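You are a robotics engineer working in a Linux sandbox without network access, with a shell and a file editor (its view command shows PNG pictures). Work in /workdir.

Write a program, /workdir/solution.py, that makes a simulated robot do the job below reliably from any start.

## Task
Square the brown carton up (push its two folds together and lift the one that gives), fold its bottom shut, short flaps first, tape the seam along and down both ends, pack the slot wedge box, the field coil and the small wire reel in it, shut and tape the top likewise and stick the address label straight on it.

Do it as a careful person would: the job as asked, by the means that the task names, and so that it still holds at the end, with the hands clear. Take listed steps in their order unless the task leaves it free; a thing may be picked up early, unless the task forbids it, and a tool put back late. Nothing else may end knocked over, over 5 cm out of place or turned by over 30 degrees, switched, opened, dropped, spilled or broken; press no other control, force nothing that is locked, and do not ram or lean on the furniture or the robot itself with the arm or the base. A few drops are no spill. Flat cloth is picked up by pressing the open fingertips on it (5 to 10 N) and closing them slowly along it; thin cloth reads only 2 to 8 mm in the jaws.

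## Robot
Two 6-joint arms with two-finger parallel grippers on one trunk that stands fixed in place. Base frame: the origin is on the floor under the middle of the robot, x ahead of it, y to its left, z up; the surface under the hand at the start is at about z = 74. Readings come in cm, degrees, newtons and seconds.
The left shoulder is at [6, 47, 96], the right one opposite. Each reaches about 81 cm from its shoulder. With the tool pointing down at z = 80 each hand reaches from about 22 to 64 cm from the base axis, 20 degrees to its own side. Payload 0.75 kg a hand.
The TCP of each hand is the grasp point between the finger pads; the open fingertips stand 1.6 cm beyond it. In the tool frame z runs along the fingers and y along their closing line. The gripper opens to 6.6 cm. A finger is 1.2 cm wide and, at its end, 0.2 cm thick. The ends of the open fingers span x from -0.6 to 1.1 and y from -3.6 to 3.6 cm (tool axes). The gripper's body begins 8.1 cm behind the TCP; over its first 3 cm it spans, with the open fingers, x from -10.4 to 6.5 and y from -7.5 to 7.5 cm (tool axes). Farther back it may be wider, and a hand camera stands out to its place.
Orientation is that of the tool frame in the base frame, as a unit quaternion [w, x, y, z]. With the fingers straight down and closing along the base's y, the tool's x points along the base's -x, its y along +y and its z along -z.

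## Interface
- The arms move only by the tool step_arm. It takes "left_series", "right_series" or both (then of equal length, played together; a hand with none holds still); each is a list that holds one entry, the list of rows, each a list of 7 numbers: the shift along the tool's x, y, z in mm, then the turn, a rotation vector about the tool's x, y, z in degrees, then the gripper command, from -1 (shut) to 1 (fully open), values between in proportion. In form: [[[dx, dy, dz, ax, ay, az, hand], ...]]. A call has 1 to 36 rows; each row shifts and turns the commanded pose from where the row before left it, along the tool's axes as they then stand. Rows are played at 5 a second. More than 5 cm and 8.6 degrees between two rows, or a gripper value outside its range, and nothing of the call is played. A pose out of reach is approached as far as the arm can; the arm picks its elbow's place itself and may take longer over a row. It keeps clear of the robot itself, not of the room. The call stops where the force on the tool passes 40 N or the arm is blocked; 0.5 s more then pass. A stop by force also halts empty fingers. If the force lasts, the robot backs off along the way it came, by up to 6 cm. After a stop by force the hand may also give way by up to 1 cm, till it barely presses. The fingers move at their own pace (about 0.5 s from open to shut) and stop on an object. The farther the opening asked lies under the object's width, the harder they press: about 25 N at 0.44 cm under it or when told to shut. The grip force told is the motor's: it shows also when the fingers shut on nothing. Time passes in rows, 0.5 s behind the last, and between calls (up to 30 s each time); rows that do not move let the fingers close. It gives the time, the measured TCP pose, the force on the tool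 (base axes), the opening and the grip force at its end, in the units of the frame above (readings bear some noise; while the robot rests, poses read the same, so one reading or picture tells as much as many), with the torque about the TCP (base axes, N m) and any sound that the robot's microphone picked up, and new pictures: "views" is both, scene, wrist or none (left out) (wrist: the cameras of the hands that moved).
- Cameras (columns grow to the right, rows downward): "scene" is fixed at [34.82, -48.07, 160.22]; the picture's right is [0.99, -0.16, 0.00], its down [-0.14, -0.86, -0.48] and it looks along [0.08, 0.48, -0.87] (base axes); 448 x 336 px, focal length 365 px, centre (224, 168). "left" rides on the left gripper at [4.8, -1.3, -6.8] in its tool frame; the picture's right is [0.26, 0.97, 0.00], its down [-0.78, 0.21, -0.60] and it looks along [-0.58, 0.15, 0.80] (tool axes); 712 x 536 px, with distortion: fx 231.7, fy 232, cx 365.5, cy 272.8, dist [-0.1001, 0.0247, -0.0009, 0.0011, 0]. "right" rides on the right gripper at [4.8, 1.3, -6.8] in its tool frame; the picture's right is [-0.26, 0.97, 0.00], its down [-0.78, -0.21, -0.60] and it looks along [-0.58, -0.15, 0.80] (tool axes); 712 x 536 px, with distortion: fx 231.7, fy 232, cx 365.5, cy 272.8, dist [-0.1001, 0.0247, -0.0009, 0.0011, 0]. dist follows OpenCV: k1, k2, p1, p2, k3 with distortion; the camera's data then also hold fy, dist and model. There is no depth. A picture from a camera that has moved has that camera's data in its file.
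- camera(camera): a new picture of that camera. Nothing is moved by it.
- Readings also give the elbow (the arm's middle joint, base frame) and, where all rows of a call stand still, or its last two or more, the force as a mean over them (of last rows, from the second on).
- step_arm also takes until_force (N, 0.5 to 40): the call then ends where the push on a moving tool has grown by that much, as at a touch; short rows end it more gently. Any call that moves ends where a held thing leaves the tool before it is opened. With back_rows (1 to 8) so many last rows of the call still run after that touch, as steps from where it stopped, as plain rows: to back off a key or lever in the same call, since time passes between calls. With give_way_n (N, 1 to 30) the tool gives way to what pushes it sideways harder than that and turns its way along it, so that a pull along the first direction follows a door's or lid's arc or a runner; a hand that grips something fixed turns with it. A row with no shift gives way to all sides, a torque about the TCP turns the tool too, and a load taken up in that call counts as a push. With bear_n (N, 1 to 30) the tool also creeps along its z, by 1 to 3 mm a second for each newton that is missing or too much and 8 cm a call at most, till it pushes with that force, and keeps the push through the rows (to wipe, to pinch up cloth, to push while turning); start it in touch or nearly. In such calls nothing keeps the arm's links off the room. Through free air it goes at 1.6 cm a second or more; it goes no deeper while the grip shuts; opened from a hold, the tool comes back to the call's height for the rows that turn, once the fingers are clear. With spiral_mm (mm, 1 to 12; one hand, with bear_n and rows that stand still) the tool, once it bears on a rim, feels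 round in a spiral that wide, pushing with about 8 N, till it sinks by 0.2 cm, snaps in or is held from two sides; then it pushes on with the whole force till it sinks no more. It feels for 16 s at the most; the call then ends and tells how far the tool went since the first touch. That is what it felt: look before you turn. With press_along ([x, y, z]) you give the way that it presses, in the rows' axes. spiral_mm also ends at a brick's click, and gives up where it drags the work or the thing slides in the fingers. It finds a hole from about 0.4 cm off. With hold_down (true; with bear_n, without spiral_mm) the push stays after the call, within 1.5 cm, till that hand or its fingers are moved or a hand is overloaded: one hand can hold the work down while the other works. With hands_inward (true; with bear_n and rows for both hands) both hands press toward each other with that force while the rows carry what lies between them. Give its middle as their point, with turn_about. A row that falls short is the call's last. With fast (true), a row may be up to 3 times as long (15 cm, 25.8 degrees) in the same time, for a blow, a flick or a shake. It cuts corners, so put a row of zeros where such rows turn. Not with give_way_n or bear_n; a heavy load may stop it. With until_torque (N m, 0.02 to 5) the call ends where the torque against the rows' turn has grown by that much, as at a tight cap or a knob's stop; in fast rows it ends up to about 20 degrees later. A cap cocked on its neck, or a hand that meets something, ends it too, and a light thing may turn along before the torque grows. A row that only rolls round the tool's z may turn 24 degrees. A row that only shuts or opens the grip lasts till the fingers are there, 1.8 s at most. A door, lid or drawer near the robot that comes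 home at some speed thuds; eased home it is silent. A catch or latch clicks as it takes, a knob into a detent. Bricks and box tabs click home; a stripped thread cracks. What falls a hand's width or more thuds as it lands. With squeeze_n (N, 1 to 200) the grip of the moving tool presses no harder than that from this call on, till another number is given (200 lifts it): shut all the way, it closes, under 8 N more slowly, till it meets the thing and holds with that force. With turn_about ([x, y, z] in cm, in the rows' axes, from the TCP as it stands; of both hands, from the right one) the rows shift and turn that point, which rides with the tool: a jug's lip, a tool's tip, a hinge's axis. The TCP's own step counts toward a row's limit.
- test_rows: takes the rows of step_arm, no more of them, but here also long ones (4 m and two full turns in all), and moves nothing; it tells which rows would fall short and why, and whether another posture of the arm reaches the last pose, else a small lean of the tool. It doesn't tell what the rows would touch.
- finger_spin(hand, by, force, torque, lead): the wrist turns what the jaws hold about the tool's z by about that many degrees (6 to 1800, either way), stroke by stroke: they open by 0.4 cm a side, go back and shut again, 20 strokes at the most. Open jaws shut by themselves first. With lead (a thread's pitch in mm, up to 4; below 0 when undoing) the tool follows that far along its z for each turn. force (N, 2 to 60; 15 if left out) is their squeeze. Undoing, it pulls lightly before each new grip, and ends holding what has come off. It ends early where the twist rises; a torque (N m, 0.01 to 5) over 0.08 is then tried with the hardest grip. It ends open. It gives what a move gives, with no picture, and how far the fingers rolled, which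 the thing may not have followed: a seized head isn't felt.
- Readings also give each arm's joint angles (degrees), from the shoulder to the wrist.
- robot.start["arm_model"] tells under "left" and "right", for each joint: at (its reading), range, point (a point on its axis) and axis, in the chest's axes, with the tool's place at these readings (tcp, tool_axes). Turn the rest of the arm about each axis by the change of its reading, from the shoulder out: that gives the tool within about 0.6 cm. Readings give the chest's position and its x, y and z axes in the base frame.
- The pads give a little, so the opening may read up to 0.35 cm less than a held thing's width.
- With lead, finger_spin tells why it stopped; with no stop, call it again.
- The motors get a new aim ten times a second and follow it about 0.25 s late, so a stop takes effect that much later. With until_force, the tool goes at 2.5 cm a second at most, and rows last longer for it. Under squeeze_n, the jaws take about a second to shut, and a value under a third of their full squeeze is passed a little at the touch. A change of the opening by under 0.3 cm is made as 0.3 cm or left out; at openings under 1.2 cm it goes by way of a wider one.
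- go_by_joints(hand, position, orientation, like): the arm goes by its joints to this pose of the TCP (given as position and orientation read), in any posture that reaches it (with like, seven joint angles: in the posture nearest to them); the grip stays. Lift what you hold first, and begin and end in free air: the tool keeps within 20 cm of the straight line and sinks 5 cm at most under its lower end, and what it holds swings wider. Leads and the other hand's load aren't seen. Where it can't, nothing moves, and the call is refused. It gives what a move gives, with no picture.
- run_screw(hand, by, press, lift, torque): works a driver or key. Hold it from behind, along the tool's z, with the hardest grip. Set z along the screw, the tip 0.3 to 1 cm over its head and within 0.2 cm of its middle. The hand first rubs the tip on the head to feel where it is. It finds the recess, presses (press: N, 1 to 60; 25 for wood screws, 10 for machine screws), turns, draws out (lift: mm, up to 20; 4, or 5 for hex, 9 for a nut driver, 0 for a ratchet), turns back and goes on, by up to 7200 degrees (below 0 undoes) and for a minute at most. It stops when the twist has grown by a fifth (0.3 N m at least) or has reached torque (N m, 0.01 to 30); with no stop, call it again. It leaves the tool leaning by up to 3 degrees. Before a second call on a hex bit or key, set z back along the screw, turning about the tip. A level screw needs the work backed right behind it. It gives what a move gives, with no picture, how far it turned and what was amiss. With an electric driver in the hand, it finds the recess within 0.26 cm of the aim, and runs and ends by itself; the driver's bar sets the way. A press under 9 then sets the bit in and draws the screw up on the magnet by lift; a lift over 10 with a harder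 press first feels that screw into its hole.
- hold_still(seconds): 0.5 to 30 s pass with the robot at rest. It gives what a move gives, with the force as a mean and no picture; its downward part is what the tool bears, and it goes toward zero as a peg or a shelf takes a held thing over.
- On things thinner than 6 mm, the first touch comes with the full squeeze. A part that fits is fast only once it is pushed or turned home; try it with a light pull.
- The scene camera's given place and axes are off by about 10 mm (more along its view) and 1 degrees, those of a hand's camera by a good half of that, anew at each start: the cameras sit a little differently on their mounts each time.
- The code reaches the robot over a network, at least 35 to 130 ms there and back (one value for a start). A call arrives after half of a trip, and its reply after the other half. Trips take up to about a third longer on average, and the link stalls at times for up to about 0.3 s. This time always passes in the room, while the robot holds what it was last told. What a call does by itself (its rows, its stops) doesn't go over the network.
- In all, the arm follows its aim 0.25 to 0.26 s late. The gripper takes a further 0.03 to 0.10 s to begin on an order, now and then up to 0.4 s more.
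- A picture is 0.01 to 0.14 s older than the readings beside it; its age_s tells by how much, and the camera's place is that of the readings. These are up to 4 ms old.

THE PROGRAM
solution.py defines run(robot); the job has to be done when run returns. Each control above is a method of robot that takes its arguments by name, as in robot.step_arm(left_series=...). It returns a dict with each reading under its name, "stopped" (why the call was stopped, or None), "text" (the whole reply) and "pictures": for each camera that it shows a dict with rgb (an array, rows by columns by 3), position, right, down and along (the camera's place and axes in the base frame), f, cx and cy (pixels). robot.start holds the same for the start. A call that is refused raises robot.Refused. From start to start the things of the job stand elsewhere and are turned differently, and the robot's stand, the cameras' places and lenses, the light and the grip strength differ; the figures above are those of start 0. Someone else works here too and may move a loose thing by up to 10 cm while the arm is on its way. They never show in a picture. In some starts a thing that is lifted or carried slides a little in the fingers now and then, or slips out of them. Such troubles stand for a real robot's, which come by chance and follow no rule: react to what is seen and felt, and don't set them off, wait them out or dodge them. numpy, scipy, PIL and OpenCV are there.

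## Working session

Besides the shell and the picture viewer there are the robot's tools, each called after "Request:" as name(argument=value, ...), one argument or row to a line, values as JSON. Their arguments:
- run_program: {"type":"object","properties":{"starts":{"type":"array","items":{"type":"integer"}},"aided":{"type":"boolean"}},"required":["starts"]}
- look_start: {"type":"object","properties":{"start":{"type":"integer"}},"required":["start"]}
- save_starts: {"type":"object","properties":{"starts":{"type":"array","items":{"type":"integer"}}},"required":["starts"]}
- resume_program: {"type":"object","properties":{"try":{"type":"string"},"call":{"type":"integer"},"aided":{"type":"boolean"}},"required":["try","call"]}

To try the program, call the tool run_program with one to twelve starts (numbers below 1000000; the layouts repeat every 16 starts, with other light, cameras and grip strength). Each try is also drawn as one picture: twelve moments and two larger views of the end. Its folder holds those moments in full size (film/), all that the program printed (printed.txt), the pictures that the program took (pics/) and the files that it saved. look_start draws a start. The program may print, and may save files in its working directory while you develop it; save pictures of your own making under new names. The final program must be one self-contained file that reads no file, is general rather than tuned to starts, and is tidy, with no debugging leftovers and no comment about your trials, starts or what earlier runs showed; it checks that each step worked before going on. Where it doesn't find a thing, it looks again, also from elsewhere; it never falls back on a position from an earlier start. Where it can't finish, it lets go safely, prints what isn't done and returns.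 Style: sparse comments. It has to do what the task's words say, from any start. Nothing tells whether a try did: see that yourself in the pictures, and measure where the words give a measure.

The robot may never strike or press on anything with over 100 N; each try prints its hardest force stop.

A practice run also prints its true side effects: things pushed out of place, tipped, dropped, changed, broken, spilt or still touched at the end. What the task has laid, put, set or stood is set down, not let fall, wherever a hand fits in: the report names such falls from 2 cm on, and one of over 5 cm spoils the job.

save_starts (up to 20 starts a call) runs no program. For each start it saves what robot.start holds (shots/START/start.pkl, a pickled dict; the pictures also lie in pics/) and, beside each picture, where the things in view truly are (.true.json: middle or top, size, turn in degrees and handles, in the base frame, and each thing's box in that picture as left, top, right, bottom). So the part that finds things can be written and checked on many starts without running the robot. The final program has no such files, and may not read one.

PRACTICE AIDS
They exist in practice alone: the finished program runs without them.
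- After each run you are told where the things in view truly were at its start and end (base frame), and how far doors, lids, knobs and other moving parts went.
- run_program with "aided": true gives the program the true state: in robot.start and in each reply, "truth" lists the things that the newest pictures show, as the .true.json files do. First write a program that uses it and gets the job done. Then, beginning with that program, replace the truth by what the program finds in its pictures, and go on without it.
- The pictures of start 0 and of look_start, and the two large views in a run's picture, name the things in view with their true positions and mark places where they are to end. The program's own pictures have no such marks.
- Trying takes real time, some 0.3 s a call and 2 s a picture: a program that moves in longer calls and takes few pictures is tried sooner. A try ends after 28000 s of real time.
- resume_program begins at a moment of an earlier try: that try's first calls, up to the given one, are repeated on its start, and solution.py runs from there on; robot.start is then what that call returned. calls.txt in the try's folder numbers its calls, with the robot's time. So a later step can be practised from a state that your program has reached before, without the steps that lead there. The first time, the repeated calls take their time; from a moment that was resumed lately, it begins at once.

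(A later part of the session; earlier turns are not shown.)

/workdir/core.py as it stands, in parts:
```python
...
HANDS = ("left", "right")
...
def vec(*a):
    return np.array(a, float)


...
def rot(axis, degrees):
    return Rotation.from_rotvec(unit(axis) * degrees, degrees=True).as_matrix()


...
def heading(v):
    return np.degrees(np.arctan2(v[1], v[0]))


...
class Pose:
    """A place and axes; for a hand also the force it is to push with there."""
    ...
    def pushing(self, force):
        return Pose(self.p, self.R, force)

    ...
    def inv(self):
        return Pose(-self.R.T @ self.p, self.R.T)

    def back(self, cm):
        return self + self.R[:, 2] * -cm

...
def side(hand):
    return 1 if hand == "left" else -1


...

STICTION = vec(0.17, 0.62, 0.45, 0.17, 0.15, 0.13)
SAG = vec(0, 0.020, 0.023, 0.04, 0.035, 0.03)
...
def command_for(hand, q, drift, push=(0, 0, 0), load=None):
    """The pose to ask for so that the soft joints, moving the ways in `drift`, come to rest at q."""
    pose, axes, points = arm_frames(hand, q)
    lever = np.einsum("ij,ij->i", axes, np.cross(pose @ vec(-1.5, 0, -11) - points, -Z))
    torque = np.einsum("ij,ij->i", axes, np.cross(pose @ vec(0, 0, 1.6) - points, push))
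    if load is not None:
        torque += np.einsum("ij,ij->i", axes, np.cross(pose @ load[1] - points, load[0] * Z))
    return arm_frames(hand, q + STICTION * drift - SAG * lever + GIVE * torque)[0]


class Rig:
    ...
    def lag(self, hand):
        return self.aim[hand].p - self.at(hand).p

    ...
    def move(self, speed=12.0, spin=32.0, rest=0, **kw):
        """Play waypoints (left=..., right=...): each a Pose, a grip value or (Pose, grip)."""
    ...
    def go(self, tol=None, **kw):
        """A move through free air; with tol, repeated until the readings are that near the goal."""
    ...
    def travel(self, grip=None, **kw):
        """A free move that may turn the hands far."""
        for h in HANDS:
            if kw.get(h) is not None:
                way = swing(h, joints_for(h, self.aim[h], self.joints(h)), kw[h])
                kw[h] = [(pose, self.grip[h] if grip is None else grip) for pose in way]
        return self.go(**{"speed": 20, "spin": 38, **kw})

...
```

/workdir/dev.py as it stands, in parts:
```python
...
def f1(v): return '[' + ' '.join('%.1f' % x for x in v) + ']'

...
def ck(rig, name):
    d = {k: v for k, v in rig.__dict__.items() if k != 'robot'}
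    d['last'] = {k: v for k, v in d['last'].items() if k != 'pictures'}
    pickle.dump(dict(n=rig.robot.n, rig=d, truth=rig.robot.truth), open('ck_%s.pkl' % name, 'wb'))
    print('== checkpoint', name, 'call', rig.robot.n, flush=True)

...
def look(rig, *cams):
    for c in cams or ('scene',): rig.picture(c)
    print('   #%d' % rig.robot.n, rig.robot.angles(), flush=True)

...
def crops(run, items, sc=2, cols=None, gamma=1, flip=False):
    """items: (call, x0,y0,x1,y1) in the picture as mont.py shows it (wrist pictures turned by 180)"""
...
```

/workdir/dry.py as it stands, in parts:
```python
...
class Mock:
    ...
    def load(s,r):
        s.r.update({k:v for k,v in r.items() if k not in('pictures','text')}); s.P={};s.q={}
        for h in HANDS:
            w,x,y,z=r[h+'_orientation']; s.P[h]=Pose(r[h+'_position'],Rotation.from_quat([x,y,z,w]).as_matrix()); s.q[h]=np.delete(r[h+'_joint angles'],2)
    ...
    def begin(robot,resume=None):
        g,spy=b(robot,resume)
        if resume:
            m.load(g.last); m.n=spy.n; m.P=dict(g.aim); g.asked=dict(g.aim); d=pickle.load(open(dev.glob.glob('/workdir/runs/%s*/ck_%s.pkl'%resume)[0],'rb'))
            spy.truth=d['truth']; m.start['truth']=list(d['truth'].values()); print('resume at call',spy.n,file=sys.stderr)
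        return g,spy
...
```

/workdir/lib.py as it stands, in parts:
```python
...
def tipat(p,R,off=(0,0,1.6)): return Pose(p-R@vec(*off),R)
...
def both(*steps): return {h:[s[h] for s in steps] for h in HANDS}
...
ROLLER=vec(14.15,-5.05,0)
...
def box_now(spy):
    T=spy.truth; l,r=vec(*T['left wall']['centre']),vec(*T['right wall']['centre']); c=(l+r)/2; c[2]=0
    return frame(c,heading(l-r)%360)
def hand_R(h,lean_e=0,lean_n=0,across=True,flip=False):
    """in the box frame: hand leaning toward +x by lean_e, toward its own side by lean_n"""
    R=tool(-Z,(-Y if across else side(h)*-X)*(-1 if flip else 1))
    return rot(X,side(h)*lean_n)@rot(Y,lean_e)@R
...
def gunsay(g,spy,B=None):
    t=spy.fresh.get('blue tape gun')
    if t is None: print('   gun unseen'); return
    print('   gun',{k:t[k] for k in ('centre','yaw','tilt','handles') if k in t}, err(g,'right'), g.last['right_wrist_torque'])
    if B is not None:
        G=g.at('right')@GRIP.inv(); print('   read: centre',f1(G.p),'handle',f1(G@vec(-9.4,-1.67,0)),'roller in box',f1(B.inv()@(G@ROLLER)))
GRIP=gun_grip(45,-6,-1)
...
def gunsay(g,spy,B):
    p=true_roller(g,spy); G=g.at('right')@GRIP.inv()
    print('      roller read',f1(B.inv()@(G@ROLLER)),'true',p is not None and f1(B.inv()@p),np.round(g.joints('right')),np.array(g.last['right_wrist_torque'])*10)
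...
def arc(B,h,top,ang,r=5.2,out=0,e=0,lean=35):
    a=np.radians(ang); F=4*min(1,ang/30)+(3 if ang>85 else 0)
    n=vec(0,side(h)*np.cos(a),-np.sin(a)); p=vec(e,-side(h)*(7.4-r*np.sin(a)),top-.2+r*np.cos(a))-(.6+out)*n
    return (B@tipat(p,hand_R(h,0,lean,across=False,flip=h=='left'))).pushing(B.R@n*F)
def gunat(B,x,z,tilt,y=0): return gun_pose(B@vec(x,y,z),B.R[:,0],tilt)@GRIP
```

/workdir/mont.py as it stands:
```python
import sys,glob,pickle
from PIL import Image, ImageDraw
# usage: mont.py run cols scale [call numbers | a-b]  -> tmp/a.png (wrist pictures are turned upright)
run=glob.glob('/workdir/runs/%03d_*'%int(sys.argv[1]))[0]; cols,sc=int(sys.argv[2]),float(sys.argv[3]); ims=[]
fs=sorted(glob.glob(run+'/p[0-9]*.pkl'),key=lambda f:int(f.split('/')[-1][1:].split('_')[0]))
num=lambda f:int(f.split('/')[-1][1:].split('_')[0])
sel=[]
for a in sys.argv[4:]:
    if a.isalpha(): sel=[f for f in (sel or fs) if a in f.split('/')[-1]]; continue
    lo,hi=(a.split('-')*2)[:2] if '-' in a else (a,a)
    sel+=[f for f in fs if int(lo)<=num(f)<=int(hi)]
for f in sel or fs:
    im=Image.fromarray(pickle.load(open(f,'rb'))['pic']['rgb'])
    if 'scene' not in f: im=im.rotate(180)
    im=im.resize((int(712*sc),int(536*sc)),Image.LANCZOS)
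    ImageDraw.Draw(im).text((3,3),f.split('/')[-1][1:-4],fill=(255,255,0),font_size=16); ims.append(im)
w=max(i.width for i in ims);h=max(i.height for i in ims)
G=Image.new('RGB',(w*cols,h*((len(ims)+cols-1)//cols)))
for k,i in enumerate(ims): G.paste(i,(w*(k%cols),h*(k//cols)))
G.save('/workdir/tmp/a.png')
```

```bash
cd /workdir; grep -v "^#.*camera" runs/040_start8/printed.txt | head -36
```

```text
[34.9 -1.6  0. ] 100.78429786756261
#86 mv t=88.1 | L[35.2 10.2 103.3] F[11 -14 4] w3.3 | R[35.0 -10.1 103.2] F[12 14 5] w3.3
#87 mv t=91.1 | L[41.4 3.8 103.8] F[-12 14 -6] w3.9 | R[28.5 -7.0 103.7] F[9 14 4] w4.0
#88 mv t=92.7 | L[41.5 3.8 97.2] F[6 -7 1] w3.9 | R[28.4 -7.0 98.0] F[2 1 5] w4.0
#89 mv t=93.4 | L[41.5 3.8 97.6] F[3 -3 -5] w3.9
#90 mv t=94.8 | L[41.5 3.8 97.7] F[3 -1 1] w0.2 | R[28.2 -6.9 97.8] F[1 2 7] w0.2
#91 mv t=98.2 | L[36.4 4.5 98.1] F[4 -6 5] w0.2 | R[35.2 -12.6 98.3] F[3 1 11] w0.2
#92 mv t=99.5 | L[36.1 4.3 97.8] F[4 -6 4] w3.9 | R[35.1 -12.5 97.8] F[-0 0 2] w3.9
#93 mv t=100.7 | L[36.0 4.2 104.1] F[-3 5 -4] w3.9 | R[35.0 -12.4 103.5] F[1 0 -6] w3.9
   #94 babf=1.3 baw=97.9 frbf=1 frtf=1.4 lebf=-1.4 lew=82.1 ribf=-3.1 ritf=1.3 riw=82.1 | carton [31.7 -9.5 86.6] yaw -34 tilt 90
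== checkpoint a call 94
[36.9 -3.9  0. ] 145.49147701233161
#95 mv t=106.1 | L[24.0 5.5 102.2] F[7 -13 2] w6.6 | R[49.8 -12.9 102.5] F[-12 -9 -4] w6.6
#96 mv t=107.1 | L[23.9 5.5 98.2] F[1 0 4] w6.6 | R[49.9 -13.1 98.2] F[-9 -9 -1] w6.6
#97 mv t=108.3 | L[26.3 3.4 97.6] F[-9 14 -3] w6.5 | R[47.8 -12.0 97.4] F[-11 -15 -4] w6.5
   #98 baw=97.5 lebf=21.8 lew=82.5 ribf=20.6 ritf=1.3 riw=82.5 | carton [31.8 -9.7 86.6] yaw -35 tilt 90
#99 mv t=109.3 | L[27.6 2.1 96.8] F[-11 17 -1] w6.5 | R[47.0 -11.4 96.8] F[-9 -17 -1] w6.5
   #100 babf=-1.9 baw=96.9 frbf=-2.5 frtf=1.3 lebf=38.9 lew=83.1 ribf=35.2 ritf=1.3 riw=83.1 | carton [32.3 -10.1 86.6] yaw -34 tilt 90
#101 mv t=110.4 | L[28.7 1.2 95.4] F[-10 17 4] w6.5 | R[46.2 -10.8 95.8] F[11 0 12] w6.5
   #102 babf=-4.2 baw=95.4 frbf=-5.3 frtf=1.6 lebf=61.4 lew=84.6 ribf=57.3 ritf=1.3 riw=84.6 | carton [32.5 -10.4 86.6] yaw -35 tilt 90
#103 mv t=111.4 | L[29.8 0.8 93.1] F[-2 -1 8] w6.6 | R[44.2 -9.2 92.9] F[13 10 6] w6.5
   #104 babf=-1.4 batf=1 baw=92.5 frbf=-1.4 lebf=89.3 lew=87.5 ribf=96.9 ritf=1.3 riw=87.5 | carton [32.8 -10.5 86.6] yaw -34 tilt 90
#105 mv t=112.6 | L[29.8 0.9 90.2] F[1 -1 7] w6.6 | R[44.1 -9.0 89.9] F[3 2 6] w6.6
   #106 babf=-1.4 batf=1.1 baw=92.5 frbf=-1.4 lebf=119.2 lew=87.5 ribf=122.2 ritf=1.3 riw=87.5 | carton [32.9 -10.4 86.6] yaw -34 tilt 90
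#107 mv t=113.6 | L[29.4 1.2 89.9] F[8 -17 0] w3.9 | R[44.5 -9.2 89.9] F[-10 -9 1] w3.9
#108 mv t=115.0 | L[28.7 1.4 89.8] F[5 -9 4] w2.3 | R[45.3 -9.8 89.9] F[5 3 1] w2.1 stopped in row 2 (right hand): the held thing left the tool; the commanded pose is now the measured one
#109 mv t=116.8 | L[28.1 1.8 89.7] F[4 -9 3] w0.8 | R[45.9 -10.0 89.9] F[4 3 -0] w0.8 stopped in row 2 (left hand): the held thing left the tool; the commanded pose is now the measured one
   #110 babf=-1.4 baw=94.7 frbf=-1.4 lebf=171 lew=85.4 ribf=172 ritf=1.2 riw=85.4 | carton [32.5 -10.1 86.6] yaw -33 tilt 90
#111 mv t=118.3 | L[30.0 1.0 89.8] F[-6 11 0] w6.6 | R[43.3 -8.5 90.0] F[15 16 -0] w6.6
#112 mv t=119.9 | L[29.9 1.2 101.8] F[-8 17 -6] w6.6 | R[43.5 -8.6 102.3] F[-16 -16 -9] w6.6
   #113 babf=-1.4 baw=92.6 frbf=-1.4 lebf=102.1 lew=87.4 ribf=102.8 ritf=1.2 riw=87.4 | carton [32.3 -10.1 86.6] yaw -34 tilt 90
== checkpoint b call 113
[37. -4.  0.] 145.64287074470357
#114 mv t=122.9 | R[30.6 -13.3 103.5] F[8 8 3] w6.6
#115 mv t=125.9 | L[38.0 -1.7 101.7] F[12 -17 4] w6.6
#116 mv t=127.0 | L[38.2 -1.8 97.7] F[-11 16 -4] w6.6 | R[30.5 -13.3 98.3] F[1 1 5] w6.6
```

```bash
cd /workdir; grep -v "^#.*camera" runs/040_start8/printed.txt | sed -n 37,42p; python3 - <<EOF
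from dev import *
crops(40,[(n,130,60,330,240) for n in (118,120,122,124,126)],sc=2.2,cols=3,gamma=.8)
EOF
```

```text
#117 mv t=128.8 | L[38.2 -1.9 91.6] F[-11 16 -1] w6.6
   #118 babf=-1.4 baw=92.6 frbf=-1.4 lebf=105.9 lew=87.4 ribf=100.7 ritf=1.2 riw=87.4 | carton [32.4 -10.1 86.6] yaw -34 tilt 90
#119 mv t=130.2 | R[33.0 -9.9 97.9] F[-7 -9 -2] w6.6
   #120 babf=-1.4 baw=92.6 frbf=2.9 lebf=103.5 lew=87.4 ribf=104.4 ritf=1.2 riw=87.4 | carton [33.0 -8.6 87.5] yaw -35 tilt 93
      [0.1 0.2 -0.3] [0.1 0.0 0.2]
#121 mv t=131.2 | R[34.0 -8.3 96.7] F[-6 -10 0] w6.6
```

View /workdir/tmp/a.png

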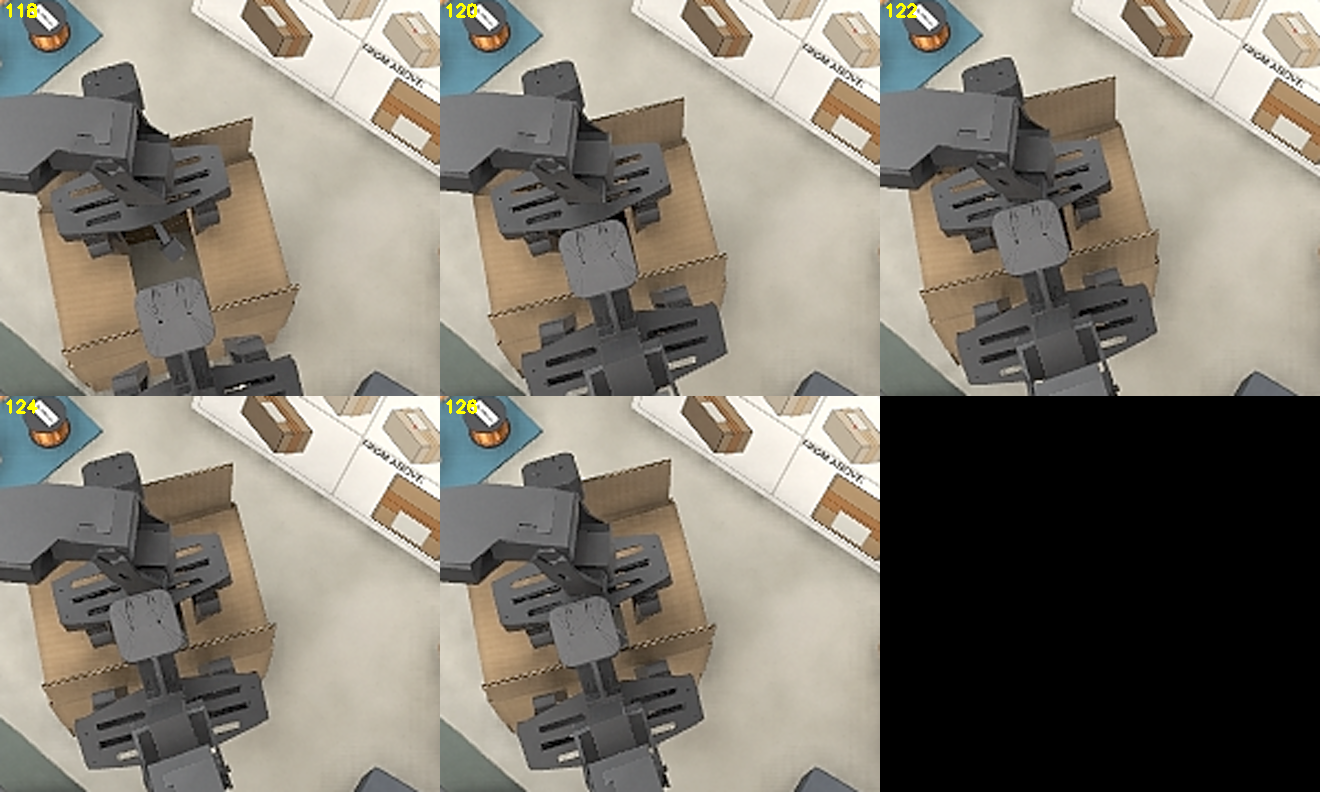

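```bash
cd /workdir; cp exp.py e040.py
cat > exp.py <<EOF
from lib import *
def run(robot):
    g,spy=begin(robot,('040','b')); top=91.9
    B=box_now(spy); print(B.p,heading(B.R[:,0]))
    def A(a,**k): return {h:arc(B,h,top,a,lean=32,**k) for h in HANDS}
    g.travel(**{h:p+5*Z for h,p in A(0,out=2.5).items()})
    g.go(tol=.3,**A(0,out=2.))
    for a in (20,45,70,97):
        g.move(speed=7,**both(A(a-12),A(a))); look(g); print('     ',f1(B.R.T@g.lag('left')),f1(B.R.T@g.lag('right')))
    g.go(speed=8,**both(A(70,out=.5),{h:p.pushing(0*Z) for h,p in A(45,out=2.5).items()})); look(g)
    g.go(**{h:g.aim[h]+vec(0,side(h)*5,4) for h in HANDS}); look(g)
    ck(g,'a')
    B=box_now(spy); print(B.p,heading(B.R[:,0]))
    P=Pose((56.9,-39.2,76.9),rot(Z,92))@GRIP
    g.travel(right=P.back(8)+4*Z,grip=.5); g.go(right=P.back(3),tol=.3); look(g,'right'); g.go(right=P,speed=5,tol=.3); look(g,'right')
    g.move(right=-1.,rest=3); g.load['right']=(4.5,GRIP.inv()@vec(2,0,0))
    g.move(right=P+8*Z,speed=6); g.go(right=P+20*Z); look(g,'scene'); gunsay(g,spy,B)
    ck(g,'b')
    g.travel(right=gunat(B,-18,top+4,0),speed=14); look(g,'scene','left'); gunsay(g,spy,B)
    ck(g,'c')
EOF
python3 dry.py 8
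```

```text
dry ok: calls 139 rows 103resume at call 113
```

Request:
resume_program(
  try="040_start8",
  call=113,
  aided=true,
)

```text
start 8: the program ran to its end; ended at 151 s after 27 calls; force stops 0; side effects: pk gun is still touched; picture: runs/041_start8/film.png
truly, at the start (base frame, cm): brown carton middle [46.4, 6.7, 74.2], turned -86.0 degrees; slot wedge box middle [42.7, 32.4, 76.1], turned -86.0 degrees; brown carton inside top [42.0, 6.4, 81.8], turned -86.0 degrees; field coil middle [51.3, 37.8, 76.2], turned -86.0 degrees; small wire reel middle [52.0, 28.0, 76.5], turned -86.0 degrees; address label middle [35.3, -33.2, 81.5], turned -82.0 degrees; packing board middle [47.5, 32.7, 74.3], turned -86.0 degrees; brown carton back bottom flap middle [38.6, -8.8, 75.1], turned to 0.0 degrees (shut 90.0, open 0.0); brown carton back wall middle [47.5, -8.2, 75.1], turned to 178.0 degrees (shut 90.0, open 0.0); brown carton front bottom flap middle [37.6, 6.1, 74.2], turned to 0.0 degrees (shut 90.0, open 0.0); brown carton left bottom flap middle [37.8, 9.2, 74.8], turned to 0.0 degrees (shut 90.0, open 0.0); brown carton left wall middle [46.2, 9.8, 74.8], turned to 2.0 degrees (shut 90.0, open 0.0); label feeder middle [38.6, -32.7, 77.7], turned -82.0 degrees; brown carton back top flap middle [56.4, -7.6, 75.1], turned to 0.0 degrees (shut 90.0, open 0.0); brown carton left top flap middle [54.7, 10.4, 74.8], turned to 0.0 degrees (shut 90.0, open 0.0); brown carton front top flap middle [55.3, 7.4, 74.2], turned to 0.0 degrees (shut 90.0, open 0.0)
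truly, at the end (base frame, cm): brown carton middle [32.4, -9.6, 86.6], turned -35.0 degrees; slot wedge box middle [44.6, 35.0, 76.1], turned -96.0 degrees; brown carton inside top [36.8, -3.3, 91.1], turned -35.0 degrees; field coil middle [54.0, 38.8, 76.2], turned -96.0 degrees; small wire reel middle [53.0, 29.1, 76.5], turned -97.0 degrees; address label middle [35.3, -33.2, 81.5], turned -82.0 degrees; blue tape gun middle [55.1, -16.9, 110.5], turned -14.0 degrees; brown carton back bottom flap middle [40.0, 0.5, 94.4], turned to 45.7 degrees (shut 90.0, open 0.0); brown carton left bottom flap middle [31.3, 0.5, 91.2], turned to 92.5 degrees (shut 90.0, open 0.0); brown carton back wall middle [41.6, 2.7, 86.6], turned to 91.5 degrees (shut 90.0, open 0.0); brown carton front bottom flap middle [34.0, -7.3, 94.4], turned to 46.0 degrees (shut 90.0, open 0.0); brown carton right bottom flap middle [42.7, -7.3, 91.2], turned to 92.3 degrees (shut 90.0, open 0.0); brown carton left wall middle [28.3, 2.8, 86.6], turned to 88.5 degrees (shut 90.0, open 0.0); brown carton right wall middle [45.7, -9.6, 86.6], turned to 88.5 degrees (shut 90.0, open 0.0); brown carton back top flap middle [41.5, 2.7, 77.8], turned to 1.2 degrees (shut 90.0, open 0.0); brown carton front top flap middle [32.4, -9.6, 77.8], turned to 0.6 degrees (shut 90.0, open 0.0)
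truly, parts that move: brown carton back bottom flap turns from 90 (shut) to 0 (open) degrees: 0 at the start, -4.2 to 90.4 on the way, 45.7 at the end; brown carton back wall turns from 90 (shut) to 0 (open) degrees: 178 at the start, 91.5 to 178 on the way, 91.5 at the end; brown carton front bottom flap turns from 90 (shut) to 0 (open) degrees: 0 at the start, -5.4 to 90.4 on the way, 46 at the end; brown carton left bottom flap turns from 90 (shut) to 0 (open) degrees: 0 at the start, -1.5 to 171 on the way, 92.5 at the end; brown carton left wall turns from 90 (shut) to 0 (open) degrees: 2 at the start, 2 to 88.5 on the way, 88.5 at the end; brown carton back top flap turns from 90 (shut) to 0 (open) degrees: 0 at the start, -0.1 to 6.2 on the way, 1.2 at the end; brown carton left top flap turns from 90 (shut) to 0 (open) degrees: 0 at the start, 0 to 0.5 on the way, 0.4 at the end; brown carton front top flap turns from 90 (shut) to 0 (open) degrees: 0 at the start, -4 to 1.6 on the way, 0.6 at the end
R[34.0 -8.3 96.9] F[-9 -13 2] w6.6
   #120 babf=38.5 batf=2 baw=92.3 frbf=42.3 lebf=93.5 lew=87.7 ribf=93.1 ritf=1.2 riw=87.7 | carton [32.6 -9.5 86.7] yaw -35 tilt 90
      [0.6 1.9 -0.6] [-0.0 -0.3 0.2]
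#121 mv t=128.1 | L[40.6 0.3 95.9] F[6 2 10] w6.5 | R[34.9 -7.2 95.3] F[-9 -12 5] w6.6
   #122 babf=65.3 batf=2.8 baw=92.3 frbf=69.7 lebf=92.6 lew=87.7 ribf=92.3 riw=87.7 | carton [32.7 -9.4 86.6] yaw -35 tilt 90
      [0.6 2.0 -0.5] [0.1 -0.3 0.1]
#123 mv t=129.3 | L[40.7 0.3 94.2] F[9 2 21] w6.6 | R[35.4 -6.7 93.8] F[-3 -5 20] w6.6
   #124 babf=90.4 batf=6.2 baw=92.3 frbf=90.4 frtf=-4 lebf=92.6 lew=87.7 ribf=92.3 ritf=1.2 riw=87.7 | carton [33.0 -9.0 86.6] yaw -35 tilt 90
      [0.7 2.6 -1.1] [0.3 -0.1 -0.8]
#125 mv t=130.9 | L[41.0 1.9 98.8] F[3 -3 -6] w6.6 | R[33.3 -9.7 98.8] F[7 10 -1] w6.6
   #126 babf=45.7 batf=1.2 baw=91.5 frbf=46 lebf=92.5 lew=88.5 ribf=92.3 ritf=1.2 riw=88.5 | carton [32.4 -9.6 86.6] yaw -35 tilt 90
#127 mv t=132.1 | L[41.0 6.8 103.1] F[16 -14 3] w6.6 | R[33.4 -14.7 102.8] F[8 8 2] w6.6
   #128 babf=45.7 batf=1.2 baw=91.5 frbf=46 lebf=92.5 lew=88.5 ribf=92.3 riw=88.5 | carton [32.4 -9.6 86.6] yaw -35 tilt 90
== checkpoint a call 128
[37.  -3.4  0. ] 144.52466797179
#129 mv t=137.7 | R[58.9 -51.2 86.7] F[-19 6 1] w5.0
#130 mv t=139.0 | R[58.8 -47.1 78.9] F[0 -1 4] w5.0
   #131 babf=45.7 batf=1.2 baw=91.5 frbf=46 lebf=92.5 lew=88.5 ribf=92.3 riw=88.5 | carton [32.4 -9.6 86.6] yaw -35 tilt 90 pe gun [56.9 -39.2 76.9] yaw 92 tilt 0
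#132 mv t=140.2 | R[58.9 -45.2 77.0] F[4 -2 4] w5.0
   #133 babf=45.7 batf=1.2 baw=91.5 frbf=46 lebf=92.5 lew=88.5 ribf=92.3 riw=88.5 | carton [32.4 -9.6 86.6] yaw -35 tilt 90 pe gun [56.9 -39.2 76.9] yaw 92 tilt 0
#134 mv t=141.9 | R[58.9 -45.2 76.9] F[9 -3 4] w2.2
#135 mv t=143.8 | R[58.6 -45.0 84.3] F[7 -1 -12] w2.2
#136 mv t=145.4 | R[58.7 -45.1 96.3] F[3 -0 -12] w2.2
   #137 babf=45.7 batf=1.2 baw=91.5 frbf=46 lebf=92.5 lew=88.5 ribf=92.3 riw=88.5 | carton [32.4 -9.6 86.6] yaw -35 tilt 90 pe gun [56.4 -38.9 95.7] yaw 91 tilt 7
      roller read [-32.3 3.3 96.3] true [-32.2 3.3 94.0] [-13.  43.  54.  44.  96.  75.] [-5.2 -2.6 -1.7]
== checkpoint b call 137
#138 mv t=150.8 | R[54.3 -15.6 116.5] F[-5 -3 -10] w2.2
   #140 babf=45.7 batf=1.2 baw=91.5 frbf=46 lebf=92.5 lew=88.5 ribf=92.3 riw=88.5 | carton [32.4 -9.6 86.6] yaw -35 tilt 90 pe gun [55.1 -16.9 110.5] yaw -15 tilt 91
      roller read [-17.7 -0.3 96.3] true [-18.0 0.2 96.2] [ 26.  20.  53.  22.  66. -29.] [0.5 3.7 1.5]
== checkpoint c call 140
```

```bash
cd /workdir; grep -v "^#.*camera" runs/041_start8/printed.txt | head -16; python3 mont.py 41 3 0.6 129-140
```

```text
[37. -4.  0.] 145.64287074470357
#114 mv t=122.9 | L[43.5 5.4 103.1] F[-17 12 -7] w6.6 | R[30.6 -13.1 103.5] F[8 10 3] w6.6
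#115 mv t=124.2 | L[43.0 4.8 97.6] F[21 -16 1] w6.6 | R[30.8 -12.8 98.3] F[0 1 6] w6.6
#116 mv t=124.9 | L[43.0 5.0 98.2] F[18 -14 1] w6.6
#117 mv t=126.1 | L[42.4 3.2 98.7] F[-11 18 -3] w6.6 | R[32.9 -9.8 98.0] F[-10 -14 -1] w6.6
   #118 babf=13.1 batf=2.1 baw=92.6 frbf=16.6 lebf=99.6 lew=87.4 ribf=99.5 ritf=1.2 riw=87.4 | carton [32.7 -9.5 86.6] yaw -35 tilt 90
      [0.5 1.9 -0.6] [-0.1 -0.1 0.1]
#119 mv t=127.1 | L[41.3 1.4 97.7] F[8 3 8] w6.5 | R[34.0 -8.3 96.9] F[-9 -13 2] w6.6
   #120 babf=38.5 batf=2 baw=92.3 frbf=42.3 lebf=93.5 lew=87.7 ribf=93.1 ritf=1.2 riw=87.7 | carton [32.6 -9.5 86.7] yaw -35 tilt 90
      [0.6 1.9 -0.6] [-0.0 -0.3 0.2]
#121 mv t=128.1 | L[40.6 0.3 95.9] F[6 2 10] w6.5 | R[34.9 -7.2 95.3] F[-9 -12 5] w6.6
   #122 babf=65.3 batf=2.8 baw=92.3 frbf=69.7 lebf=92.6 lew=87.7 ribf=92.3 riw=87.7 | carton [32.7 -9.4 86.6] yaw -35 tilt 90
      [0.6 2.0 -0.5] [0.1 -0.3 0.1]
#123 mv t=129.3 | L[40.7 0.3 94.2] F[9 2 21] w6.6 | R[35.4 -6.7 93.8] F[-3 -5 20] w6.6
   #124 babf=90.4 batf=6.2 baw=92.3 frbf=90.4 frtf=-4 lebf=92.6 lew=87.7 ribf=92.3 ritf=1.2 riw=87.7 | carton [33.0 -9.0 86.6] yaw -35 tilt 90
      [0.7 2.6 -1.1] [0.3 -0.1 -0.8]
```

View /workdir/tmp/a.png

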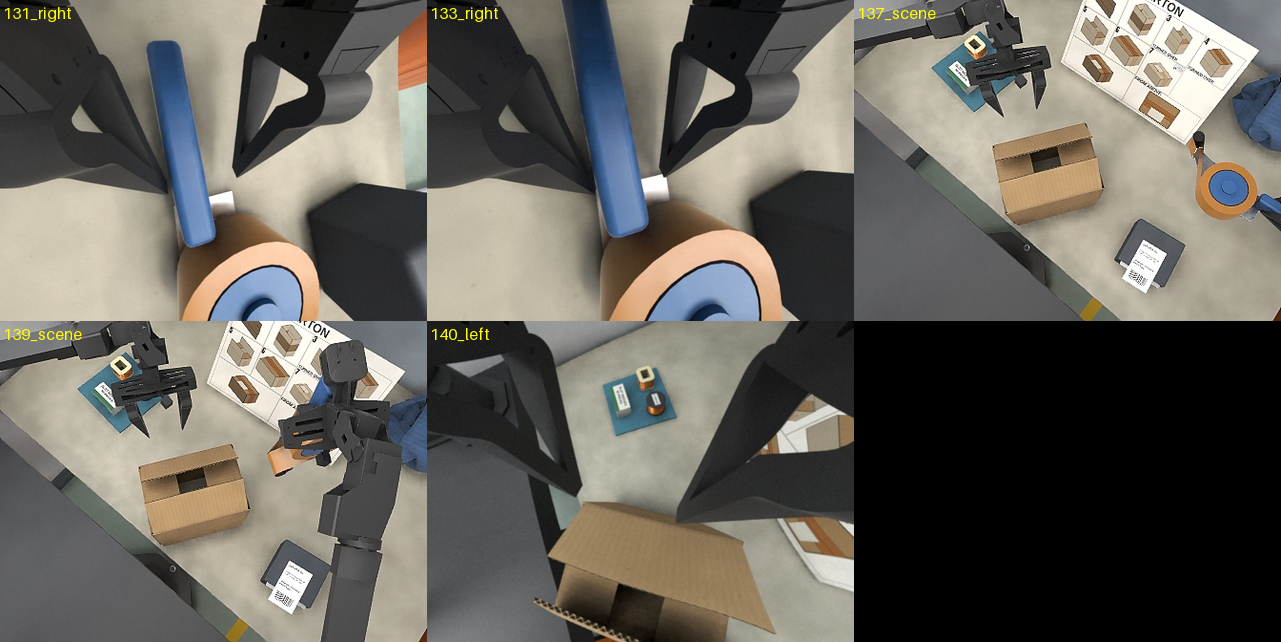

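```bash
cd /workdir; cp exp.py e041.py
python3 - <<EOF
s=open('core.py').read()
s=s.replace("np.cross(pose @ vec(0, 0, 1.6) - points, push)","np.cross(pose @ (TIP if load is None else load[2]) - points, push)")
s=s.replace("STICTION = vec","TIP = vec(0, 0, 1.6)\nSTICTION = vec")
open('core.py','w').write(s)
EOF
cat >> lib.py <<EOF
GUNLOAD=(4.5,GRIP.inv()@vec(2,0,0),GRIP.inv()@ROLLER)
EOF
cat > exp.py <<EOF
from lib import *
def run(robot):
    g,spy=begin(robot,('041','c')); top=91.9; g.load['right']=GUNLOAD
    B=box_now(spy); print(B.p,heading(B.R[:,0]))
    def H(z,F=0): return (B@tipat(vec(3,0,top+z),hand_R('left',35,0))).pushing(-F*Z)
    g.travel(left=H(9),grip=1.); g.go(left=H(7),tol=.3)
    g.move(left=[H(2.5,3),H(0.3,8),H(0,14)],speed=6); look(g,'scene')
    ck(g,'a')
    def G(x,z,t,fx=0,fz=0): return gunat(B,x,top+z,t).pushing(B.R@vec(fx,0,-fz))
    def step(*P,**k):
        g.move(right=list(P),speed=5,**k); look(g,'left'); gunsay(g,spy,B)
    g.go(right=[G(-15,0,0),G(-14,-5.5,0)],tol=.4); look(g,'scene'); gunsay(g,spy,B)
    step(G(-11.7,-5.5,0),G(-11.7,-5.5,0,7))
    step(G(-11.7,-3,0,7))
    step(G(-11.7,-.3,0,7))
    step(G(-11.4,.9,0,5,4),G(-10.3,1.3,0,2,7))
    step(G(-8,1.2,5,0,8))
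    step(G(-4,1.2,5,0,8))
    look(g,'scene')
    ck(g,'b')
EOF
python3 dry.py 8
```

```text
dry ok: calls 160 rows 64resume at call 140
```

Request:
resume_program(
  try="041_start8",
  call=140,
  aided=true,
)

```text
start 8: the program ran to its end; ended at 171 s after 20 calls; force stops 0; side effects: pk carton back bottom is still touched; pk carton front bottom is still touched; pk gun is still touched; picture: runs/042_start8/film.png
truly, at the start (base frame, cm): brown carton middle [46.4, 6.7, 74.2], turned -86.0 degrees; slot wedge box middle [42.7, 32.4, 76.1], turned -86.0 degrees; brown carton inside top [42.0, 6.4, 81.8], turned -86.0 degrees; field coil middle [51.3, 37.8, 76.2], turned -86.0 degrees; small wire reel middle [52.0, 28.0, 76.5], turned -86.0 degrees; address label middle [35.3, -33.2, 81.5], turned -82.0 degrees; packing board middle [47.5, 32.7, 74.3], turned -86.0 degrees; brown carton back bottom flap middle [38.6, -8.8, 75.1], turned to 0.0 degrees (shut 90.0, open 0.0); brown carton back wall middle [47.5, -8.2, 75.1], turned to 178.0 degrees (shut 90.0, open 0.0); brown carton front bottom flap middle [37.6, 6.1, 74.2], turned to 0.0 degrees (shut 90.0, open 0.0); brown carton left bottom flap middle [37.8, 9.2, 74.8], turned to 0.0 degrees (shut 90.0, open 0.0); brown carton left wall middle [46.2, 9.8, 74.8], turned to 2.0 degrees (shut 90.0, open 0.0); label feeder middle [38.6, -32.7, 77.7], turned -82.0 degrees; brown carton back top flap middle [56.4, -7.6, 75.1], turned to 0.0 degrees (shut 90.0, open 0.0); brown carton left top flap middle [54.7, 10.4, 74.8], turned to 0.0 degrees (shut 90.0, open 0.0); brown carton front top flap middle [55.3, 7.4, 74.2], turned to 0.0 degrees (shut 90.0, open 0.0)
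truly, at the end (base frame, cm): brown carton middle [32.2, -9.9, 86.6], turned -35.0 degrees; slot wedge box middle [44.6, 35.0, 76.1], turned -96.0 degrees; brown carton inside top [36.6, -3.6, 91.1], turned -35.0 degrees; field coil middle [54.0, 38.8, 76.2], turned -96.0 degrees; small wire reel middle [53.0, 29.1, 76.5], turned -97.0 degrees; address label middle [35.3, -33.2, 81.5], turned -82.0 degrees; brown carton left bottom flap middle [31.1, 0.2, 91.1], turned to 92.5 degrees (shut 90.0, open 0.0); brown carton back bottom flap middle [39.1, -0.7, 92.0], turned to 85.5 degrees (shut 90.0, open 0.0); brown carton front bottom flap middle [34.4, -6.8, 91.7], turned to 90.4 degrees (shut 90.0, open 0.0); blue tape gun middle [45.8, -11.0, 107.4], turned -35.0 degrees; brown carton right bottom flap middle [42.4, -7.6, 91.2], turned to 92.2 degrees (shut 90.0, open 0.0); brown carton back wall middle [41.3, 2.4, 86.6], turned to 91.4 degrees (shut 90.0, open 0.0); brown carton right wall middle [45.5, -9.9, 86.6], turned to 88.6 degrees (shut 90.0, open 0.0); brown carton front top flap middle [32.3, -9.7, 77.8], turned to 3.7 degrees (shut 90.0, open 0.0); brown carton right top flap middle [45.4, -9.9, 78.1], turned to 1.2 degrees (shut 90.0, open 0.0); label feeder middle [38.6, -32.7, 77.7], turned -82.0 degrees
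truly, parts that move: brown carton back bottom flap turns from 90 (shut) to 0 (open) degrees: 0 at the start, -1.4 to 90.4 on the way, 85.5 at the end; brown carton back wall turns from 90 (shut) to 0 (open) degrees: 178 at the start, 91.4 to 178 on the way, 91.4 at the end; brown carton front bottom flap turns from 90 (shut) to 0 (open) degrees: 0 at the start, -1.4 to 90.4 on the way, 90.4 at the end; brown carton left bottom flap turns from 90 (shut) to 0 (open) degrees: 0 at the start, 0 to 102.1 on the way, 92.5 at the end; brown carton left wall turns from 90 (shut) to 0 (open) degrees: 2 at the start, 2 to 88.6 on the way, 88.6 at the end; brown carton back top flap turns from 90 (shut) to 0 (open) degrees: 0 at the start, 0 to 6.2 on the way, 1.2 at the end; brown carton left top flap turns from 90 (shut) to 0 (open) degrees: 0 at the start, 0 to 0.5 on the way, 0.4 at the end; brown carton front top flap turns from 90 (shut) to 0 (open) degrees: 0 at the start, -4 to 3.7 on the way, 3.7 at the end
.1 | R[51.4 -13.6 106.4] F[17 10 -1] w2.2
   #147 babf=85.2 baw=91.5 frbf=90.4 frtf=3.5 lebf=92.5 lew=88.5 ribf=92.3 riw=88.5 | carton [32.2 -9.9 86.6] yaw -35 tilt 90 pe gun [51.9 -14.8 100.5] yaw -28 tilt 90
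      roller read [-14.2 -0.1 86.3] true [-14.4 0.4 86.1] [ 31.  15.  81.  24.  45. -35.] [-0.6  2.9  0.7]
#148 mv t=163.7 | R[48.8 -11.7 106.5] F[20 7 -1] w2.2
   #149 babf=85.3 baw=91.5 frbf=90.4 frtf=3.5 lebf=92.5 lew=88.5 ribf=92.2 riw=88.5 | carton [32.2 -9.9 86.6] yaw -35 tilt 90 pe gun [49.6 -13.0 100.7] yaw -27 tilt 90
      roller read [-11.4 0.1 86.3] true [-12.3 0.4 86.1] [ 34.  12.  84.  22.  43. -33.] [-6.3 -4.2  0.2]
#150 mv t=164.9 | R[48.7 -11.5 108.8] F[6 -1 -12] w2.2 heard: rip
   #151 babf=85.3 baw=91.5 frbf=90.4 frtf=3.6 lebf=92.5 lew=88.5 ribf=92.2 riw=88.5 | carton [32.2 -9.9 86.6] yaw -35 tilt 90 pe gun [49.5 -12.9 103.0] yaw -28 tilt 90
      roller read [-11.3 0.0 88.5] true [-12.3 0.5 88.4] [ 34.  12.  80.  20.  47. -32.] [-2.  -6.9 -0.4]
#152 mv t=166.1 | R[48.5 -11.4 111.7] F[1 -6 -11] w2.2 heard: rip
   #153 babf=85.4 baw=91.5 frbf=90.4 frtf=3.6 lebf=92.5 lew=88.5 ribf=92.2 riw=88.5 | carton [32.2 -9.9 86.6] yaw -35 tilt 90 pe gun [49.6 -12.8 105.9] yaw -26 tilt 91
      roller read [-11.1 -0.0 91.5] true [-12.3 0.2 91.3] [ 35.  12.  74.  19.  52. -30.] [-1.9 -7.8  0.2]
#154 mv t=167.5 | R[48.0 -11.4 112.5] F[18 10 6] w2.2
   #155 babf=85.4 baw=91.5 frbf=90.4 frtf=3.6 lebf=92.5 lew=88.5 ribf=92.2 riw=88.5 | carton [32.2 -9.9 86.6] yaw -35 tilt 90 pe gun [48.9 -12.9 106.8] yaw -33 tilt 90
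      roller read [-10.6 0.5 92.3] true [-11.6 0.8 92.2] [ 36.  12.  73.  16.  54. -25.] [-1.6  0.6  1.1]
#156 mv t=169.1 | R[46.0 -10.2 112.3] F[14 6 -1] w2.2
   #157 babf=85.4 baw=91.5 frbf=90.4 frtf=3.6 lebf=92.5 lew=88.5 ribf=92.2 riw=88.5 | carton [32.2 -9.9 86.6] yaw -35 tilt 90 pe gun [47.4 -12.0 107.2] yaw -34 tilt 90
      roller read [-10.6 0.9 91.9] true [-11.9 0.9 92.3] [ 41.   9.  77.   5.  50. -19.] [ 0.2 -5.3  0. ]
#158 mv t=170.5 | R[43.9 -8.9 112.0] F[21 9 1] w2.3
   #159 babf=85.5 baw=91.4 frbf=90.4 frtf=3.7 lebf=92.5 lew=88.6 ribf=92.2 riw=88.6 | carton [32.2 -9.9 86.6] yaw -35 tilt 90 pe gun [45.8 -11.0 107.4] yaw -35 tilt 89
      roller read [-9.2 1.3 91.6] true [-11.8 1.1 92.4] [ 45.   8.  79.  -1.  50. -14.] [-5.9 -6.   0.9]
   #160 babf=85.5 baw=91.4 frbf=90.4 frtf=3.7 lebf=92.5 lew=88.6 ribf=92.2 riw=88.6 | carton [32.2 -9.9 86.6] yaw -35 tilt 90 pe gun [45.8 -11.0 107.4] yaw -35 tilt 89
== checkpoint b call 160
```

```bash
cd /workdir; grep -v "^#.*camera" runs/042_start8/printed.txt | head -14; python3 mont.py 42 3 0.6 144-162
```

```text
[37.  -3.4  0. ] 144.52466797179
#141 mv t=156.4 | L[33.5 -1.3 102.4] F[6 -16 1] w6.6
#142 mv t=157.1 | L[33.8 -1.1 100.6] F[1 -2 5] w6.6
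#143 mv t=158.1 | L[33.8 -1.1 100.2] F[-0 -2 5] w6.6
#144 mv t=160.2 | L[34.1 -1.0 93.5] F[2 -5 21] w6.4
   #145 babf=85.1 baw=91.5 frbf=90.4 frtf=3.4 lebf=92.5 lew=88.5 ribf=92.3 riw=88.5 | carton [32.2 -9.9 86.6] yaw -35 tilt 90 pe gun [55.1 -16.9 110.8] yaw -8 tilt 91
== checkpoint a call 145
#146 mv t=162.1 | R[51.4 -13.6 106.4] F[17 10 -1] w2.2
   #147 babf=85.2 baw=91.5 frbf=90.4 frtf=3.5 lebf=92.5 lew=88.5 ribf=92.3 riw=88.5 | carton [32.2 -9.9 86.6] yaw -35 tilt 90 pe gun [51.9 -14.8 100.5] yaw -28 tilt 90
      roller read [-14.2 -0.1 86.3] true [-14.4 0.4 86.1] [ 31.  15.  81.  24.  45. -35.] [-0.6  2.9  0.7]
#148 mv t=163.7 | R[48.8 -11.7 106.5] F[20 7 -1] w2.2
   #149 babf=85.3 baw=91.5 frbf=90.4 frtf=3.5 lebf=92.5 lew=88.5 ribf=92.2 riw=88.5 | carton [32.2 -9.9 86.6] yaw -35 tilt 90 pe gun [49.6 -13.0 100.7] yaw -27 tilt 90
      roller read [-11.4 0.1 86.3] true [-12.3 0.4 86.1] [ 34.  12.  84.  22.  43. -33.] [-6.3 -4.2  0.2]
#150 mv t=164.9 | R[48.7 -11.5 108.8] F[6 -1 -12] w2.2 heard: rip
```

View /workdir/tmp/a.png

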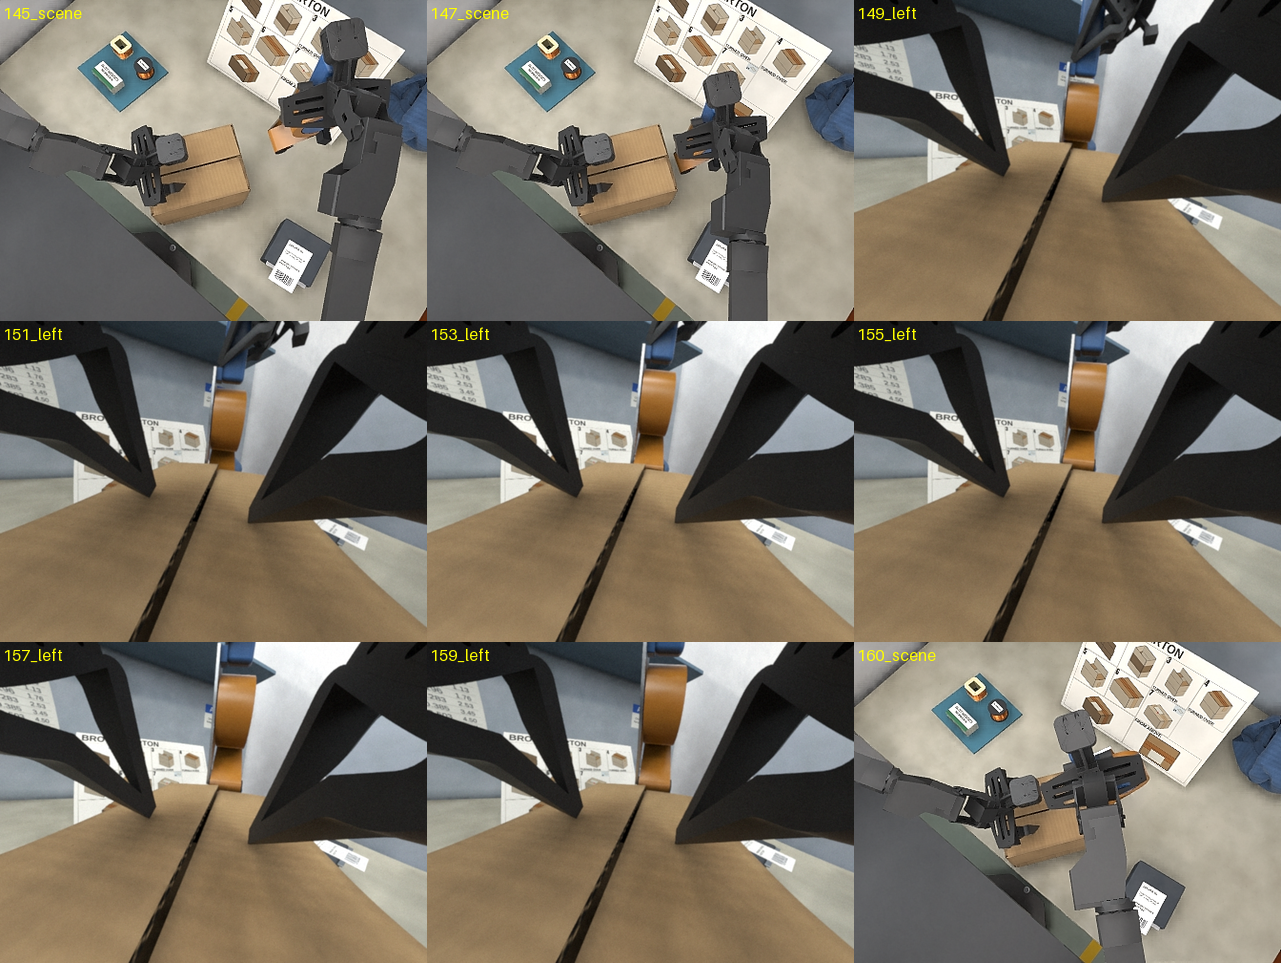

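```bash
cd /workdir; cat > exp.py <<EOF
from lib import *
def run(robot):
    g,spy=begin(robot,('042','a')); top=91.9; g.load['right']=GUNLOAD
    B=box_now(spy); print(B.p,heading(B.R[:,0]))
    def G(x,z,t,fx=0,fz=0): return gunat(B,x,top+z,t,-.3).pushing(B.R@vec(fx,0,-fz))
    def step(*P,cam='left',**k):
        g.move(right=list(P),speed=5,**k); look(g,cam); gunsay(g,spy,B)
    g.go(right=[G(-15,0,0),G(-14,-5.5,0)],tol=.4)
    step(G(-11.7,-5.5,0),G(-11.7,-5.5,0,7),G(-11.7,0,0,7))
    step(G(-11.5,2,0,4),G(-10.6,2.8,0,2))
    step(G(-9.5,1.4,0,0,7))
    step(G(-4,1.2,5,0,8))
    g.go(left=[g.aim['left'].pushing(0*Z),g.aim['left'].back(5).pushing(0*Z)]); look(g)
    def H(z,F=0,n=-4.8): return (B@tipat(vec(-2,n,top+z),hand_R('left',0,35,across=False,flip=True))).pushing(-F*Z)
    g.go(left=g.aim['left']+B.R@vec(0,-12,0))
    g.travel(left=H(4,n=-11))
    step(G(3,1.2,20,0,8))
    step(G(10,1.2,45,0,8))
    g.go(left=H(3)); g.move(left=[H(0.3,3),H(0,14)],speed=6); look(g,'scene')
    ck(g,'a')
    step(G(12.3,1,50,0,3),G(12.5,-.6,50,-3,0))
    step(G(11.7,-1.5,50,-7))
    step(G(11.7,-6,50,-7),cam='scene')
    ck(g,'b')
    for t in (40,33,27,20): step(G(11.7+max(0,33-t)*.04,-6,t,-7),cam='scene')
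    step(G(15,-5,25),cam='scene')
    step(G(15,5,20),cam='scene'); look(g,'left')
EOF
python3 dry.py 8
```

```text
dry ok: calls 185 rows 145resume at call 145
```

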